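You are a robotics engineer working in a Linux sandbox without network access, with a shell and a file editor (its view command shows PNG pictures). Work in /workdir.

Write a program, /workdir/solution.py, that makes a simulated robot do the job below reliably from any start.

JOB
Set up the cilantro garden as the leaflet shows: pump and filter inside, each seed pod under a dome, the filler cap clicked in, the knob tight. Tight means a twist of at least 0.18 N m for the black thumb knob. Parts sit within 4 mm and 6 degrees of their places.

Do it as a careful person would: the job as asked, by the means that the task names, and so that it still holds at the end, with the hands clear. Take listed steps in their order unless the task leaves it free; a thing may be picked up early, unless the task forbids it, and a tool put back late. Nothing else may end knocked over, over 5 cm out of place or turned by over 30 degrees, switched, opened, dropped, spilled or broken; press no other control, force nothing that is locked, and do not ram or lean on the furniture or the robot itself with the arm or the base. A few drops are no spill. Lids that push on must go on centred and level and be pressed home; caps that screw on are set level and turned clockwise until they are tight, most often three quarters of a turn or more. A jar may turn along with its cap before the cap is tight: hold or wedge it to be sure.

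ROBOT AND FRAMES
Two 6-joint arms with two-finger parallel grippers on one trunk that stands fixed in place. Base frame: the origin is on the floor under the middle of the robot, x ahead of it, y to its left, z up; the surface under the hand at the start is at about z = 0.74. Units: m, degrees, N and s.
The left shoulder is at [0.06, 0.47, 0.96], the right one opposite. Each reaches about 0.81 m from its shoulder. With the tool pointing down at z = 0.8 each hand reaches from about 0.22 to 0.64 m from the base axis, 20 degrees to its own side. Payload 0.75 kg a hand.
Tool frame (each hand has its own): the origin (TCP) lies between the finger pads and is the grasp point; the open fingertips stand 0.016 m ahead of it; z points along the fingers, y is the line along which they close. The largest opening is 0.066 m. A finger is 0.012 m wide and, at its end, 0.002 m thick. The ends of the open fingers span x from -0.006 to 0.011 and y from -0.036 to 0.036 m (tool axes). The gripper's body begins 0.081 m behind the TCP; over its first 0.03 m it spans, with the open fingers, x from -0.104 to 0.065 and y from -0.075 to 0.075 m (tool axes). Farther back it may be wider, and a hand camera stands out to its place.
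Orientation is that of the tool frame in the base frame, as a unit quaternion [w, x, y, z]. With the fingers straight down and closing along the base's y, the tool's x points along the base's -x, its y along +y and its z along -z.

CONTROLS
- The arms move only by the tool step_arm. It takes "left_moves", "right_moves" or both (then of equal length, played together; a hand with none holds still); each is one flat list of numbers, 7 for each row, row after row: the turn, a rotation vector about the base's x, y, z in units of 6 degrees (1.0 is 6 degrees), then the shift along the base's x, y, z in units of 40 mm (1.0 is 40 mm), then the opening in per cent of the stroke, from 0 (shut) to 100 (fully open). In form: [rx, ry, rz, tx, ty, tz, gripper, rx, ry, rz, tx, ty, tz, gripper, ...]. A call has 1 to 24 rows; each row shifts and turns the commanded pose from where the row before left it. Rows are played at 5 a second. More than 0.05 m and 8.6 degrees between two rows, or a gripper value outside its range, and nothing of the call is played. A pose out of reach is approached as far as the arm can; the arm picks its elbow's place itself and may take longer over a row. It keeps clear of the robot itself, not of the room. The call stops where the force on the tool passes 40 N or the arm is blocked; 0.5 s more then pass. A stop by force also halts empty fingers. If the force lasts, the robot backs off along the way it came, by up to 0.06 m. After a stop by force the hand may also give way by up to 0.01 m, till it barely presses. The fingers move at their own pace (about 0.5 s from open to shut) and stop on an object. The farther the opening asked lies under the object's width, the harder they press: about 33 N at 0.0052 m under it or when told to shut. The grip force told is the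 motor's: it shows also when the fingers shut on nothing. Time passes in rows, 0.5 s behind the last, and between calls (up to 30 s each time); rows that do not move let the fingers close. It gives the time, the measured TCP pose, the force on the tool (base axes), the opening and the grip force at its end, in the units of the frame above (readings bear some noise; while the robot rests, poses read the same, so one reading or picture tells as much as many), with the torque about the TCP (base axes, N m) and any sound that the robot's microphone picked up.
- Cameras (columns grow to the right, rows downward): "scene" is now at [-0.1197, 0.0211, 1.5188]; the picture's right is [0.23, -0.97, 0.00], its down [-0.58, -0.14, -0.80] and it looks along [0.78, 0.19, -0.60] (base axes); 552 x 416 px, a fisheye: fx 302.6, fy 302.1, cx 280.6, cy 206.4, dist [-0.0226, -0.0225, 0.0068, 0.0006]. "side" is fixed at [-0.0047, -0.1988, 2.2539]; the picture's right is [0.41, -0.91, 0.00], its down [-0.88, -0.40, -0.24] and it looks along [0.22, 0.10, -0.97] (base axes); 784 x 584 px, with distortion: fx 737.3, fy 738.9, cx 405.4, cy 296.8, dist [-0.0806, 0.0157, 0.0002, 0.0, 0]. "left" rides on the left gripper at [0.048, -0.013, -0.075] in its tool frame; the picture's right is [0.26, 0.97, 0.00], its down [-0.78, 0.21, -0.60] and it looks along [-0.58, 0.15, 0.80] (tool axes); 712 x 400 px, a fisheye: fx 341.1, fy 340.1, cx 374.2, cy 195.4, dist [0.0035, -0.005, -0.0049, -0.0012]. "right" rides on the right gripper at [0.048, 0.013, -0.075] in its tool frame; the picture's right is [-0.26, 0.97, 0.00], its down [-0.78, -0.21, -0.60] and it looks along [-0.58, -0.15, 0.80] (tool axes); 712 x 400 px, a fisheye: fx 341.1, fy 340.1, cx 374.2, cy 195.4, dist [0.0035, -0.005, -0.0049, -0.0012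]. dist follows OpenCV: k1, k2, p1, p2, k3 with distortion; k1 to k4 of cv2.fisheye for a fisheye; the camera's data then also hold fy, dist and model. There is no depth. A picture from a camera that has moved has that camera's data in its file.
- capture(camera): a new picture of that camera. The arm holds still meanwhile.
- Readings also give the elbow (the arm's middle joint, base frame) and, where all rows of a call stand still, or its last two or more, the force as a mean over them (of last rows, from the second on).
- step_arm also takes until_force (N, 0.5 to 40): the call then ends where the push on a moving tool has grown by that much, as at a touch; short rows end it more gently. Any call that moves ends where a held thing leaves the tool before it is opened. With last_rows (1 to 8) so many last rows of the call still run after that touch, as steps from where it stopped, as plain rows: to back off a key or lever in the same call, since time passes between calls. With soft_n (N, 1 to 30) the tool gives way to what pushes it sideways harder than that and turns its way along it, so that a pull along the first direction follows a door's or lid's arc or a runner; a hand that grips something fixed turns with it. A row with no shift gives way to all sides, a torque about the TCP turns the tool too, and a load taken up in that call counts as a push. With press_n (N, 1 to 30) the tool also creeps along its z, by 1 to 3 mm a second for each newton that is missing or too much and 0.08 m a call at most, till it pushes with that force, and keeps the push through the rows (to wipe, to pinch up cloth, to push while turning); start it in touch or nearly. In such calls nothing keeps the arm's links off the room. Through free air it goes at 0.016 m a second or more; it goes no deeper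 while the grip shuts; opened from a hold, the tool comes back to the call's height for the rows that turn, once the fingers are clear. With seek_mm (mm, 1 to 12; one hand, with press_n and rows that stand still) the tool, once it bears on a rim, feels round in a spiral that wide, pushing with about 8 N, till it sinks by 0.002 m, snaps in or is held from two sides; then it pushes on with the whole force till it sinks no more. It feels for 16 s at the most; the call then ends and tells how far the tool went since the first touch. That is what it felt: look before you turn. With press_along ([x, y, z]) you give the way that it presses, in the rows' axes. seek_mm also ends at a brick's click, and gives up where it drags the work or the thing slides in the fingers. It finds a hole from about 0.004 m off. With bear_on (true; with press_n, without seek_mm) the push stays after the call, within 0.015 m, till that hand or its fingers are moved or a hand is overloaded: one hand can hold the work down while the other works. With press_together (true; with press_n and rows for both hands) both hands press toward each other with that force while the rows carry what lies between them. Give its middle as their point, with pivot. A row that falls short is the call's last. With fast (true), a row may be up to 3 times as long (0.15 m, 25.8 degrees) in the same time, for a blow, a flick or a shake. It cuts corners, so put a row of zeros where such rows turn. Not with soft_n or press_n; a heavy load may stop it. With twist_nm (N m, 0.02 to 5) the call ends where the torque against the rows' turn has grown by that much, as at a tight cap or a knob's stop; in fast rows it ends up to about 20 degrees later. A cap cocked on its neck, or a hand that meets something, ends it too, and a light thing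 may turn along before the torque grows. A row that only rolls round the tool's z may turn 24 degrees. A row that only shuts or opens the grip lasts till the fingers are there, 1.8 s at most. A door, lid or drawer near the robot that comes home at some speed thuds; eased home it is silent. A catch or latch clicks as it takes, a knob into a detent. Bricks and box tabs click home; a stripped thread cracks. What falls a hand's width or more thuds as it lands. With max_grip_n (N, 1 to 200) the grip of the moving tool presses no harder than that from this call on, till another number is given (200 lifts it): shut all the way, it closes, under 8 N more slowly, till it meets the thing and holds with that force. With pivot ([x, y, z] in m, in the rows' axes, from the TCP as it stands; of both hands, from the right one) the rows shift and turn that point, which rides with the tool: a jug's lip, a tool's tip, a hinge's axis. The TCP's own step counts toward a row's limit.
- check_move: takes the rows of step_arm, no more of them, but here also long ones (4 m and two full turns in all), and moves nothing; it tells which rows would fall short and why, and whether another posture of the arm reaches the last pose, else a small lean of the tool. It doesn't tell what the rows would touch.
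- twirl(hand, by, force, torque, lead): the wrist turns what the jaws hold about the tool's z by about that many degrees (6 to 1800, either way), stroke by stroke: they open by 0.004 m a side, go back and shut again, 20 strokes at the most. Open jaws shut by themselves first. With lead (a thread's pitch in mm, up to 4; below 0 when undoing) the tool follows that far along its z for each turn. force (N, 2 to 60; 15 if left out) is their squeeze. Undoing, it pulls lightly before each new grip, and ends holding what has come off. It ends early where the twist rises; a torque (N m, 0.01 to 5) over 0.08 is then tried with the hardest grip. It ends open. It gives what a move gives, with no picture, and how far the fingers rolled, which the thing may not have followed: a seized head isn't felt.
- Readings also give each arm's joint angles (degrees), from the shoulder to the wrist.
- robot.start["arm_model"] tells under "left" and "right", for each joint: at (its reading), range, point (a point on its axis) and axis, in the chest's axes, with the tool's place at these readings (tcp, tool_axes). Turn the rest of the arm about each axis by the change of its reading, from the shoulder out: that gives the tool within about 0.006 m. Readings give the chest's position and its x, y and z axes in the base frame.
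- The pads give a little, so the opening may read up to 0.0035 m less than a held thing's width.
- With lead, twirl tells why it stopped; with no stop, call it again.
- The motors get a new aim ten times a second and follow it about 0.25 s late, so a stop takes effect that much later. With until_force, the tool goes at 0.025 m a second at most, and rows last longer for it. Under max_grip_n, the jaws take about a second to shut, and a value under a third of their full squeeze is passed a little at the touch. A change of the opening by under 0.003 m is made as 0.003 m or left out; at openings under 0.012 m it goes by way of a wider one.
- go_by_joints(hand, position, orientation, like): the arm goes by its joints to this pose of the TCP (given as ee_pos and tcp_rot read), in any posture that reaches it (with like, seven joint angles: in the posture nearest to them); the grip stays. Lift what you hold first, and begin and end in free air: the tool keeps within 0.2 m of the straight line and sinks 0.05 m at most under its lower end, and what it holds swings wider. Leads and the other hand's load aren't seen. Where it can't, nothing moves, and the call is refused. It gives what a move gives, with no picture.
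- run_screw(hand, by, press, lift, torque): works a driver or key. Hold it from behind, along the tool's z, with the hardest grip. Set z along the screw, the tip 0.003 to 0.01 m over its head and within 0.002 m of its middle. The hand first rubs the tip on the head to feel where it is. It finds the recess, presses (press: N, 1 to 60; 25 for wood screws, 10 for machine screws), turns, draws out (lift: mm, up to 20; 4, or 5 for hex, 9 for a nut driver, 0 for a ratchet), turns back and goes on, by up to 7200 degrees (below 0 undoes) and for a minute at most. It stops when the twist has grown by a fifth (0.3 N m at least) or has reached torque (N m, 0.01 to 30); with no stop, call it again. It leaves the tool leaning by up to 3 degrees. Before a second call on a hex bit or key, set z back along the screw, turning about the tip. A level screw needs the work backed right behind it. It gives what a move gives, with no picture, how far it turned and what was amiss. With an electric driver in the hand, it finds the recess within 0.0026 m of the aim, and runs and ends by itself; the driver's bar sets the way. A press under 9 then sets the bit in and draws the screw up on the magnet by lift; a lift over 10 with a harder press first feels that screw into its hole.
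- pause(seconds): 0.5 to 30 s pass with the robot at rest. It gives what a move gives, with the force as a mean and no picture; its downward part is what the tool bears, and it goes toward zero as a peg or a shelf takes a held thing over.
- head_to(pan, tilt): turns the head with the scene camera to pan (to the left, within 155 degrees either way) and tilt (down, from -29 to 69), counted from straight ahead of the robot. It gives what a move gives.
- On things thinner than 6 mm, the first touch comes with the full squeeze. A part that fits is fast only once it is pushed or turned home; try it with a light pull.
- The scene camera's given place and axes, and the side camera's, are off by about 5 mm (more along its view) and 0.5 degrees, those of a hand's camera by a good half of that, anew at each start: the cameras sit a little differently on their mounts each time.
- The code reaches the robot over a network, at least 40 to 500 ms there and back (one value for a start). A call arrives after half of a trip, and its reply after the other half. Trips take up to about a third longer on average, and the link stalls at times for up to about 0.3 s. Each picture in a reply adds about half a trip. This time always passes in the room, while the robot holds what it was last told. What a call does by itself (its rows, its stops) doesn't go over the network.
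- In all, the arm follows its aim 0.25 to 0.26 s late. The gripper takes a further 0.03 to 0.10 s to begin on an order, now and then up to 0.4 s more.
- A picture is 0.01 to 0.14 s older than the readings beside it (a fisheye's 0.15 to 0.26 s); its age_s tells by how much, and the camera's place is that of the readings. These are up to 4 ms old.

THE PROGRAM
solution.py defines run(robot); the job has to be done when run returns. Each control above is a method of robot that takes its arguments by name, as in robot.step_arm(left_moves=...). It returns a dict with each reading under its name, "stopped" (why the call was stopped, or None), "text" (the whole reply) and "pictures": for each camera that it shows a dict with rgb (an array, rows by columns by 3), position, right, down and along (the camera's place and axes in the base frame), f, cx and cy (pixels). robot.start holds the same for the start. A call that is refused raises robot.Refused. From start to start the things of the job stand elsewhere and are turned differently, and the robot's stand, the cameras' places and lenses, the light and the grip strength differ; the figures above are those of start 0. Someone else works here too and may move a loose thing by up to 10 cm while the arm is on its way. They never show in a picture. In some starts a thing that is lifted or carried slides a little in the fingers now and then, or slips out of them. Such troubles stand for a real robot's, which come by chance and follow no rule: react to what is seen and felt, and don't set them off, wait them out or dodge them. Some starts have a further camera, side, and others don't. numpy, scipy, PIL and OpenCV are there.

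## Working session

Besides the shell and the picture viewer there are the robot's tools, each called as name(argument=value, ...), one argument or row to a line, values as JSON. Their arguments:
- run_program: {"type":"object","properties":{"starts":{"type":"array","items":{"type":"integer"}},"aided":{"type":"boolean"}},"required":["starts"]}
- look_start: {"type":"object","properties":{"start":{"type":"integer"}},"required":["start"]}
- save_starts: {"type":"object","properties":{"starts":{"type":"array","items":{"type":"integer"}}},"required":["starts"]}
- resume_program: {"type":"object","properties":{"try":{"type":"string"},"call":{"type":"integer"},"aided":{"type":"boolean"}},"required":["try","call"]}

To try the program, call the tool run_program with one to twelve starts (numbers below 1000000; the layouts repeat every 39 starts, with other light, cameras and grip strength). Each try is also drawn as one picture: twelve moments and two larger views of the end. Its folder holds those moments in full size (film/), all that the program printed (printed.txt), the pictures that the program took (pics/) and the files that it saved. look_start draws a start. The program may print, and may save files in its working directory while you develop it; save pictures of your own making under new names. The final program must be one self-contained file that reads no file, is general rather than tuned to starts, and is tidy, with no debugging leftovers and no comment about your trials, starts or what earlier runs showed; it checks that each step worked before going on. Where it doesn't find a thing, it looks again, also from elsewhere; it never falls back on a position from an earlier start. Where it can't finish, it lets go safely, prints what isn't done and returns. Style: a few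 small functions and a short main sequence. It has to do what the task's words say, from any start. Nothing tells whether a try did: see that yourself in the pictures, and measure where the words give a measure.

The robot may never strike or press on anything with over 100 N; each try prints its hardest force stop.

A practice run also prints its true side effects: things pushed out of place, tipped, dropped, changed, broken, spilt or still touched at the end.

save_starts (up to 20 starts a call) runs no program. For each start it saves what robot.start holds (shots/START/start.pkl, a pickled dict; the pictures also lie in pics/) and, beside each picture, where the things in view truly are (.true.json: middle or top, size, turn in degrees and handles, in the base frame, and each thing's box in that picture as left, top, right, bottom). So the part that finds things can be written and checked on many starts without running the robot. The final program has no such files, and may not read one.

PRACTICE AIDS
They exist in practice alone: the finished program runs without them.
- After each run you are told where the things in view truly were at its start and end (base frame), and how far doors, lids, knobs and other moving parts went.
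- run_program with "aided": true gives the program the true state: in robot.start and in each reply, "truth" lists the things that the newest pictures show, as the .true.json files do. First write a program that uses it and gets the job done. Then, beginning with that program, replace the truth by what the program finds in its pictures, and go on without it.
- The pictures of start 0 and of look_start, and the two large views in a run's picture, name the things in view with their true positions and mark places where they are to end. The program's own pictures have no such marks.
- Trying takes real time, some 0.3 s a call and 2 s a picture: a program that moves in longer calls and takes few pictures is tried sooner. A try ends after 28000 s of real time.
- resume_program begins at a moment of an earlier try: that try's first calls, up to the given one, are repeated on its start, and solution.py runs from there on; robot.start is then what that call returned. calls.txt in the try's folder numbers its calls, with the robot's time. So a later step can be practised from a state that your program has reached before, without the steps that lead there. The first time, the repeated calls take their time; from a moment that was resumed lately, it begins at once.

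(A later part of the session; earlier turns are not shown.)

```bash
cd /workdir/dev; cat src/7* src/8*; cat build.py; ls; cat harness.py 2>/dev/null | head -120
```

```text
# ---------------------------------------------------------------- bringing the tank within reach

BENCH = 0.315 + 0.03j
SHELF = pose((0.115, 0.0, 0.833))
PINCHES = [(complex(x, y), 0) for x in (-0.1, -0.055, 0.055, 0.1) for y in (-0.0571, 0.0571)] + [
    (-0.0571j, 0), (-0.1463, 90), (0.1463, 90)]


def track_garden(world):
    """Finds the tank with all that is on it again, from the head. Gives that view."""
    for arm in world.arms:
        if not arm.parked:
            park(world, arm)
    view, tank = world.picture(), world.of(TANK)[0]
    garden, hidden, fits = Group([tank] + [t for t in world.garden() if t is not tank]), hidden_by([world.plate]), []
    for x, y, yaw in grid((0, -0.07, 0.07), (0, -0.07, 0.07), (0, -14, 14, -28, 28)):
        T = pose(tank.pose[:3, 3] + [x, y, 0], (0, 0, yaw)) @ pose(-tank.pose[:3, 3]) @ tank.pose
        fits.append(view.fit(garden, T, [0.04, 0.04, 0.001, 0.1, 0.1, 8], [0.04, 0.04, 0, 0, 0, 8], hidden))
    T, share, _ = max(fits, key=lambda fit: fit[1])
    DBG("locate", view, tank, T, share)
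    if share < 0.3:
        raise Trouble("the tank is lost")
    world.move_garden(flatten(T, tank.pose) @ inv(tank.pose))
    return view


def slide(place, turn, pinch, shift):
    """The tank's place and turn (complex numbers) after a point of it is pulled along a straight line."""
    lever = pinch * turn
    before = np.angle(lever * np.conj(shift))
    after = 2 * np.arctan(np.tan(before / 2) * np.exp(-np.abs(shift * lever) / (np.abs(lever) ** 2 + 0.09 ** 2)))
    swing = np.exp(1j * (after - before))
    return place + lever + shift - lever * swing, turn * swing


def tank_pose(place, turn):
    return pose((place.real, place.imag, TABLE), (0, 0, np.angle(turn, deg=True)))


def off_bench(place, turn):
    socket = np.abs(place + 0.044j * turn - complex(*shoulder("left")[:2]))
    return np.abs(place - BENCH) + 0.12 * np.abs(turn.real) + 2 * np.maximum(0, socket - 0.54)


def reachable(*points):
    spans = [np.abs(np.array(np.broadcast_arrays(*points)) - complex(*shoulder(side)[:2])) for side in SIGN]
    return np.any([span.max(0) < 0.585 for span in spans], 0) & (points[-1].real > 0.25)


def pulls(world, tank):
    """Plans of two pulls that bring the tank to the bench, the best first.

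    Gives for each the first pinch, the tank's poses in the first pull and in both, and the things in the way."""
    start = complex(*tank.pose[:2, 3]), complex(*tank.pose[:2, 0])
    spots, span = np.array([p for p, _ in PINCHES]), np.arange(-0.3, 0.301, 0.015)
    k, shift = (x.ravel() for x in np.meshgrid(np.arange(len(spots)), (span[:, None] + 1j * span).ravel()))
    held = start[0] + spots[k] * start[1]
    k, shift = (x[reachable(held, held + shift) & (np.abs(shift) > 0.01)] for x in (k, shift))
    place, turn = (x[:, None] for x in slide(*start, spots[k], shift))
    held, goal = place + spots * turn, BENCH + spots * 1j * np.sign(turn.imag)
    second = np.where(reachable(held, goal) & (off_bench(place, turn) > 0.012), goal - held, 0)
    cost = (8 * np.maximum(0.01, off_bench(*slide(place, turn, spots, second))) + off_bench(place, turn) / 2
            + np.abs(shift)[:, None] + np.abs(second) + 0.1 * (second != 0))
    i, j = np.unravel_index(np.argsort(cost, None)[:4000], cost.shape)
    shares = np.linspace(0, 1, 9)
    places, turns = np.concatenate([slide(*start, spots[k[i], None], shift[i, None] * shares),
                                    slide(place[i], turn[i], spots[j, None], second[i, j, None] * shares)], 2)
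    others = [thing for thing in world.things if thing not in world.garden() and thing.pose[2, 3] < 0.8]
    gaps = []
    for thing in others:
        rim = apply(thing.pose, thing.shape.points[::len(thing.shape.points) // 16]) @ [1, 1j, 0]
        local = (rim - places[..., None]) / turns[..., None]
        gaps.append(np.maximum(np.abs(local.real) - 0.152, np.abs(local.imag) - 0.06).min(2))
    gaps = np.array(gaps)
    blocked = gaps[..., 1:].min(2) < np.clip(gaps[..., 0] - 0.002, 0.012, 0.025)
    corners = places[..., None] + turns[..., None] * (grid((-0.152, 0, 0.152), (-0.06, 0.06)) @ [1, 1j])
    room = world.room[tuple(np.moveaxis(cells(np.stack([corners.real, corners.imag, 0 * corners.real], -1)), -1, 0))].min(2)
    fine = (room.min(1) > min(0.02, room[0, 0] - 0.004)) & (corners.real.min((1, 2)) > 0.215)
    cost = cost[i, j] + np.array([0.1 + 2 * thing.shape.radius for thing in others]) @ blocked + 5 * ~fine
    for n in np.argsort(cost)[:300]:
        poses = [tank_pose(*state) for state in zip(places[n], turns[n])]
        yield PINCHES[k[i[n]]], poses[:9], poses, [thing for thing, hit in zip(others, blocked[:, n]) if hit]


def best_pinch(world, tank, pinch, poses, blockers):
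    """The arm and the tool's pose in the tank's frame for a pull, or None."""
    grips = pose((pinch[0].real, pinch[0].imag, 0.043)) @ spin(2, pinch[1] + np.array([0, 180]))
    tools = (grips[:, None] @ spin(1, 180 + np.array([-20, -10, 0, 10, 20])) @ inv(PAD)).reshape(-1, 4, 4)
    path = np.array(poses)[::2, None] @ tools
    costs = np.array([effort(world, arm, path, 0.024, tank, *blockers).sum(0)
                      + NO_WAY * (np.abs(np.diff(arm.joints(path), axis=0)).max((0, 2)) > 90) for arm in world.arms])
    side, k = np.unravel_index(costs.argmin(), costs.shape)
    return (world.arms[side], tools[k]) if costs.min() < NO_WAY else None


def pull(world, tank, arm, tool, poses):
    arm.opening = 100
    travel(world, arm, backed(tank.pose @ tool, 0.07))
    seen = locate(world, look(world, arm), tank)
    if seen is None:
        return
    arm.opening = 100 * 0.026 / OPEN
    arm.line(backed(seen @ tool, 0.045))
    arm.settle(backed(seen @ tool, 0.045), 0.003, 1)
    arm.line(seen @ tool, pace=0.012)
    arm.settle(seen @ tool, 0.002, 2)
    arm.spread(0, max_grip_n=200)
    arm.line(*(T @ tool for T in poses[1:]), pace=0.012)
    lag = (poses[-1] @ tool - arm.hand())[:3, 3] * [1, 1, 0]
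    DBG("pull", arm, poses[-1] @ tool)
    arm.shift(lag, 3)
    arm.shift(-0.8 * lag, 2)
    world.move_garden(poses[-1] @ inv(tank.pose))
    arm.spread(0.026)
    arm.line(backed(arm.hand(), 0.06), pace=0.015)


def bring_tank(world):
    """Pulls the tank to where both hands reach all of it. The deck waits on the robot's base meanwhile."""
    for _ in range(24):
        tank, deck = world.of(TANK)[0], world.of(DECK)[0]
        if off_bench(complex(*tank.pose[:2, 3]), complex(*tank.pose[:2, 0])) < 0.025:
            return
        if deck.pose[2, 3] < 0.8:
            spot = SHELF @ spin(2, 90 * np.sign(deck.pose[1, 0]))
            plan = best_grasp(world, deck, raised(spot, 0.008))
            DBG("plan", deck, plan)
            pick(world, deck, *plan[1:])
            set_down(world, plan[1], spot)
        for pinch, poses, swept, blockers in pulls(world, tank):
            how = best_pinch(world, tank, pinch, poses, blockers)
            if how and all(best_grasp(world, thing, thing.pose)[0] < NO_WAY for thing in blockers):
                break
        else:
            raise Trouble("there is no way to pull the tank near")
        DBG("pulls", pinch, swept, blockers, how)
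        if blockers:
            side = -1 if blockers[0].kind in (BASKET, POD, DOME) else 1
            taken = [apply(T, TANK.shape.points * [1.12, 1.3, 1]) for T in swept]
            put_aside(world, blockers[0], (0.4, 0.35 * side, 0), taken)
        else:
            pull(world, tank, *how, poses)
            track_garden(world)
    raise Trouble("the tank does not come near")


# ---------------------------------------------------------------- the job

OUTLOOKS = [(0.27, 0.38, 0.97, 0, -20), (0.42, 0.38, 0.97, 0, -5), (0.42, 0.2, 0.97, 0, 0), (0.27, 0.2, 0.97, 10, -20),
            (0.33, 0.05, 0.95, 55, 0), (0.4, 0.1, 0.93, -10, 25), (0.4, 0.1, 0.96, -55, 0)]
PLACES = [(0.4, 0.1, TABLE), (0.35, -0.35, TABLE), (0.35, 0.4, TABLE), (0.58, -0.2, TABLE), (0.58, 0.3, TABLE)]


def survey(world):
    for arm in world.arms:
        arm.play(arm.curved(arm.hand(), down((0.25, 0.42 * SIGN[arm.side], 1.1))))
    world.robot.head_to(pan=0, tilt=55)
    views = [world.picture()]
    for arm in world.arms:
        sign = SIGN[arm.side]
        for x, y, z, yaw, pitch in OUTLOOKS:
            T = down((x, sign * y, z), sign * (np.degrees(np.arctan2(y - 0.47, x - 0.06)) + yaw), pitch)
            arm.play(arm.curved(arm.hand(), T))
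            views.append(world.picture(arm))
        arm.play(arm.curved(arm.hand(), down((0.25, 0.42 * sign, 1.1))))
    world.survey(views)


def look_around(world, place):
    """Views of the nearer hand from above, around a place."""
    arm = min(world.arms, key=lambda a: norm(place - shoulder(a.side)))
    views, way = [], (place - shoulder(arm.side))[:2]
    yaw = np.degrees(np.arctan2(way[1], way[0]))
    for turn, reach in ((0, 0.07), (-50, 0), (50, 0)):
        x, y = shoulder(arm.side)[:2] + unit(way) * np.clip(norm(way) + reach, 0.25, 0.52)
        T = down((x, y, 0.95), yaw + turn, np.clip(200 * (norm(way) + reach - 0.52), 0, 30))
        T = raised(T, 0.07 * (world.clearance(apply(T, hand_points(OPEN))) < 0.03))
        if strain(arm, T) < NO_WAY:
            arm.opening = 100
            travel(world, arm, T)
            views.append(world.picture(arm))
    return views


def search(world, views):
    """Looks for all that is missing in these views, and then from place after place."""
    for place in [None] + PLACES:
        wanted = [kind for kind in [TANK] + STEPS if world.lacks(kind)]
        if wanted and place:
            views += look_around(world, np.array(place))
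        for kind in wanted:
            while world.lacks(kind) and world.find_stray(views, kind, 0.1 if place is PLACES[-1] else 0.2):
                pass
    for view in views:
        world.sight(view)
    world.adjust()
    DBG("map", world)


def recover(world, thing):
    """Frees the hands and maps anew what may have moved, above all this thing."""
    views = [track_garden(world)]
    for arm in world.arms:
        if arm.load:
            unload(world, arm)
    if thing and thing.kind is not TANK:
        views += look_around(world, thing.middle())
        if thing in world.things and (thing.home is None or world.find_stray(views, thing.kind, 0.3)):
            for other in world.garden():
                if other is not thing and other.kind.on is thing.kind:
                    world.take(other)
            world.take(thing)
    search(world, views)


def jobs(world):
    """The kinds and homes that are still to be done, in the leaflet's order."""
    return [(kind, home) for kind in STEPS for home in kind.homes if not any(thing.home is home for thing in world.things)]


def assemble(world):
    troubles = []
    for _ in range(60):
        try:
            if troubles:
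                recover(world, troubles[-1].thing)
            if not jobs(world):
                return
            DBG("step", world, jobs(world)[0][0].name)
            if world.of(DECK) and world.of(DECK)[0].home is None:
                bring_tank(world)
            install(world, *jobs(world)[0])
            troubles = []
        except Trouble as trouble:
            print("Trouble:", trouble)
            troubles.append(trouble)
            if len(troubles) > 6:
                raise


def withdraw(world):
    """Lays down what the hands hold and takes them clear."""
    for arm in world.arms:
        try:
            if arm.load:
                unload(world, arm)
            if not arm.parked:
                park(world, arm)
        except (Trouble, world.robot.Refused) as trouble:
            print(f"The {arm.side} hand is not clear:", trouble)


def main(robot):
    world = World(robot)
    try:
        survey(world)
        DBG("step", world, "surveyed")
        search(world, [])
        assemble(world)
    except (Trouble, robot.Refused) as trouble:
        print("Stopped:", trouble)
    withdraw(world)
    left = [kind.name for kind, _ in jobs(world)] + ["tightening the knob"] * (not world.tight)
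    print("Not done: " + ", ".join(left) if left else "The garden is set up.")
"""build.py [ck=runs/NNN/ckXXXX.bin] [stop=name] [extra=file] | final"""
import glob,sys,base64,re
o=dict(a.split('=') if '=' in a else (a,1) for a in sys.argv[1:])
src=''.join(open(f).read() for f in sorted(glob.glob('/workdir/dev/src/[1-8]_*.py')))
if 'final' in o:
    src=''.join(l for l in src.splitlines(True) if not l.strip().startswith('DBG(')).replace('def main(robot)','def run(robot)').rstrip()+'\n'
else:
    h=open('/workdir/dev/harness.py').read()
    if 'ck' in o:
        f=glob.glob(o['ck'])[0];h=h.replace('CHECKPOINT = None','CHECKPOINT = (%d, %r)'%(int(re.findall(r'ck(\d+)',f)[-1]),base64.b64encode(open(f,'rb').read()).decode()))
    if 'stop' in o: h=h.replace('STOP_AT = None','STOP_AT = %r'%o['stop'])
    src+=h+(open(o['extra']).read() if 'extra' in o else '')
compile(src,'s','exec');open('/workdir/solution.py','w').write(src);print(len(src.splitlines()),'lines',len(src))
a.py
base.py
build.py
calib.py
cam.py
crops.py
dimfit.py
dims.py
dry.py
e.py
ed.py
fake.py
fing.py
fing2.py
fitdims.py
harness.py
lib.py
plot.py
replay.py
sh.py
shapes.py
src
t1.py
t2.py
t3.py
t4.py
t5.py
t6.py
vis.py
x.py


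# ---- development harness
import base64, contextlib, io, pickle, traceback, time, zlib
np.set_printoptions(precision=4, suppress=True, linewidth=170)
CHECKPOINT = None
STOP_AT = None
ALLK = {k.name: k for ks in KINDS + [(PLATE,)] for k in ks}
KEYS = set()
class Done(BaseException): pass
class Spy:
    def __init__(s, robot): s.r, s.start, s.n, s.Refused, s.clock, s.truth = robot, robot.start, 0, robot.Refused, 0, None
    def __getattr__(s, name):
        def call(**k):
            t0 = time.time()
            try: out = getattr(s.r, name)(**k)
            except s.Refused as e:
                print('  REFUSED', name, e); raise
            finally: s.n += 1
            s.clock = out.get('clock', s.clock); s.last = out
            if out.get('truth'): s.truth = out['truth']
            brief = {a: (len(b) // 7 if a.endswith('_moves') else b) for a, b in k.items()}
            CALLS.write('%d %.1f real %.1f %s %s\n    %s\n' % (s.n, s.clock, time.time() - t0, name, brief, ' | '.join(l for l in out['text'].split('\n') if not l.startswith(('chest', 'head', 'left_elbow', 'right_elbow')))[:1500]))
            if out.get('stopped') or 'heard' in out['text'] or 'out of reach' in out['text']: print('   call', s.n, name, [l[:150] for l in out['text'].split('\n') if l.startswith(('heard', 'stopped')) or 'out of reach' in l], {k: out[k] for k in out if 'heard' in k})
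            return out
        return call
def named():
    d = {'robot': SPY}
    for n, k in ALLK.items():
        d['k' + n], d['s' + n] = k, k.shape
        for i, h in enumerate(k.homes): d['h%d' % i + n] = h
    for n, c in globals().items():
        if isinstance(c, type) and c.__module__ == __name__: d['c' + n] = c
    return d
def dumps(world):
    ids = {id(v): n for n, v in named().items()}; f = io.BytesIO(); p = pickle.Pickler(f); p.persistent_id = lambda o: ids.get(id(o))
    keep = [a.reply for a in world.arms]
    for a in world.arms: a.reply = {k: v for k, v in a.reply.items() if k != 'pictures'}
    p.dump(world)
    for a, r in zip(world.arms, keep): a.reply = r
    return zlib.compress(f.getvalue())
def loads(b):
    u = pickle.Unpickler(io.BytesIO(zlib.decompress(b))); u.persistent_load = named().get; return u.load()
def mm(T): return '(%.1f %.1f %.1f | %.1f %.1f %.1f)' % (*(untwist(T) * ([1e3] * 3 + [1] * 3)),)
def diff(A, B): return '[%.1f %.1f %.1f | %.1f %.1f %.1f]' % (*(A - B)[:3, 3] * 1e3, *untwist(A @ inv(B))[3:])
def at(T): return '<%.0f %.0f %.0f y%.0f l%.0f>' % (*T[:3, 3] * 1e3, heading(T), lean(T))
SHOTS = []
def keep(view, tag, items):
    lens = {k: v for k, v in view.lens.items() if k != 'rgb'}
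    if not hasattr(view, 'file'):
        view.file = 'v%04d.jpg' % SPY.n; cv2.imwrite(view.file, view.rgb[..., ::-1], [1, 97, cv2.IMWRITE_JPEG_SAMPLING_FACTOR, cv2.IMWRITE_JPEG_SAMPLING_FACTOR_444])
    rig = view.shot.rig
    SHOTS.append(dict(n=SPY.n, file=view.file, lens=lens, pose=view.pose.copy(), tag=tag, items=[(t.kind.name, T.copy()) for t, T in items],
        free=np.packbits(view.free), things=[(t.kind.name, t.pose.copy()) for t in WORLD.things], truth=SPY.truth,
        arm=dict(side=rig.side, q=rig.q, gap=rig.gap, mount=rig.mount, errors=rig.errors, held=rig.held, load=rig.load and rig.load.kind.name) if hasattr(rig, 'side') else None))
def DBG(what, *a):
    global WORLD
    t0 = time.process_time()
    def say(*x): print('%4d %5.0f %-7s' % (SPY.n, SPY.clock, what), *x)
    if what == 'world': WORLD = a[0]
    elif what == 'step':
        say('=====', a[1], 'cpu %.0f' % time.process_time()); open('ck%04d.bin' % SPY.n, 'wb').write(dumps(a[0]))
        if a[1] == 'surveyed':
            print('    ', ' '.join(t.kind.name + at(t.pose) for t in a[0].things))
            for arm in a[0].arms: print('    ', (arm.errors * ([1] * 6 + [1e3] * 3 + [1] * 3 + [1e3] * 3)).round(1))
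        if a[1] == STOP_AT: raise Done()
    elif what == 'found':
        if SPY.n > 50 or a[1] < 0.25: say(a[0].kind.name, at(a[0].pose), '%.2f' % a[1])
    elif what == 'route':
        if a[1] or a[2] < 0.008 or a[0] > 0.2 or a[3]: say('rise %.2f bow %.2f clear %.3f beyond %.0f' % a)
    elif what == 'map': say(len(a[0].things), 'things')
    elif what == 'view': keep(a[0], 'view', [])
    elif what == 'locate': say(a[1].kind.name, 'share %.2f' % a[3], diff(a[2], a[1].pose)); keep(a[0], 'loc %s %.2f' % (a[1].kind.name, a[3]), [(a[1], a[2])])
    elif what == 'hold': say(a[1].kind.name, 'share %.2f' % a[3], diff(a[2], a[4])); keep(a[0], 'hold %s %.2f' % (a[1].kind.name, a[3]), [(a[1], a[2])])
    elif what == 'grip': say(a[1].kind.name, a[0].side, 'gap %.1f' % (a[0].gap * 1e3), 'grip', a[0].reply[a[0].side + '_grip_force'], diff(a[0].hand(), a[2]))
    elif what in ('over', 'in'): say(a[0].load.kind.name, 'to home', mm(inv(a[1]) @ a[0].hand() @ a[0].held), 'to aim', mm(inv(a[2] @ a[0].held) @ a[0].hand() @ a[0].held), 'gap %.1f' % (a[0].gap * 1e3), 'F', a[0].force, a[0].reply['stopped'] or '')
    elif what == 'plan': say(a[0].kind.name, at(a[0].pose), 'cost %.1f' % a[1][0], a[1][1] and (a[1][1].side, at(a[0].pose @ a[1][2]), a[1][3]))
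    elif what == 'pull': say(diff(a[0].hand(), a[1]), 'gap %.1f' % (a[0].gap * 1e3), 'F', a[0].force, a[0].reply['stopped'] or '')
    elif what == 'pulls': say(a[0], at(a[1][0]), at(a[1][8]), at(a[1][-1]), [t.kind.name for t in a[2]], a[3][0].side)
    else: say(*(at(x) if isinstance(x, np.ndarray) and x.shape == (4, 4) else x for x in a))
def run(robot):
    global SPY, CALLS, WORLD
    f = open('log.txt', 'w', buffering=1); CALLS = open('spy.txt', 'w', buffering=1); t0 = time.time(); SPY = Spy(robot)
    with contextlib.redirect_stdout(f):
        try:
            if CHECKPOINT:
                SPY.n, WORLD = CHECKPOINT[0], loads(base64.b64decode(CHECKPOINT[1])); WORLD.tight = False; assemble(WORLD); withdraw(WORLD)
            else: main(SPY)
            DBG('view', WORLD.picture())
        except Done: pass
        except Exception: print(traceback.format_exc())
        print('END call %d clock %.0f real time %.0f cpu %.0f' % (SPY.n, SPY.clock, time.time() - t0, time.process_time()))
        print('TRUTH', [(t['name'][-6:], t['centre'], t.get('yaw')) for t in SPY.truth or []])
    f.close(); CALLS.close(); pickle.dump(SHOTS, open('shots.pkl', 'wb'))
```

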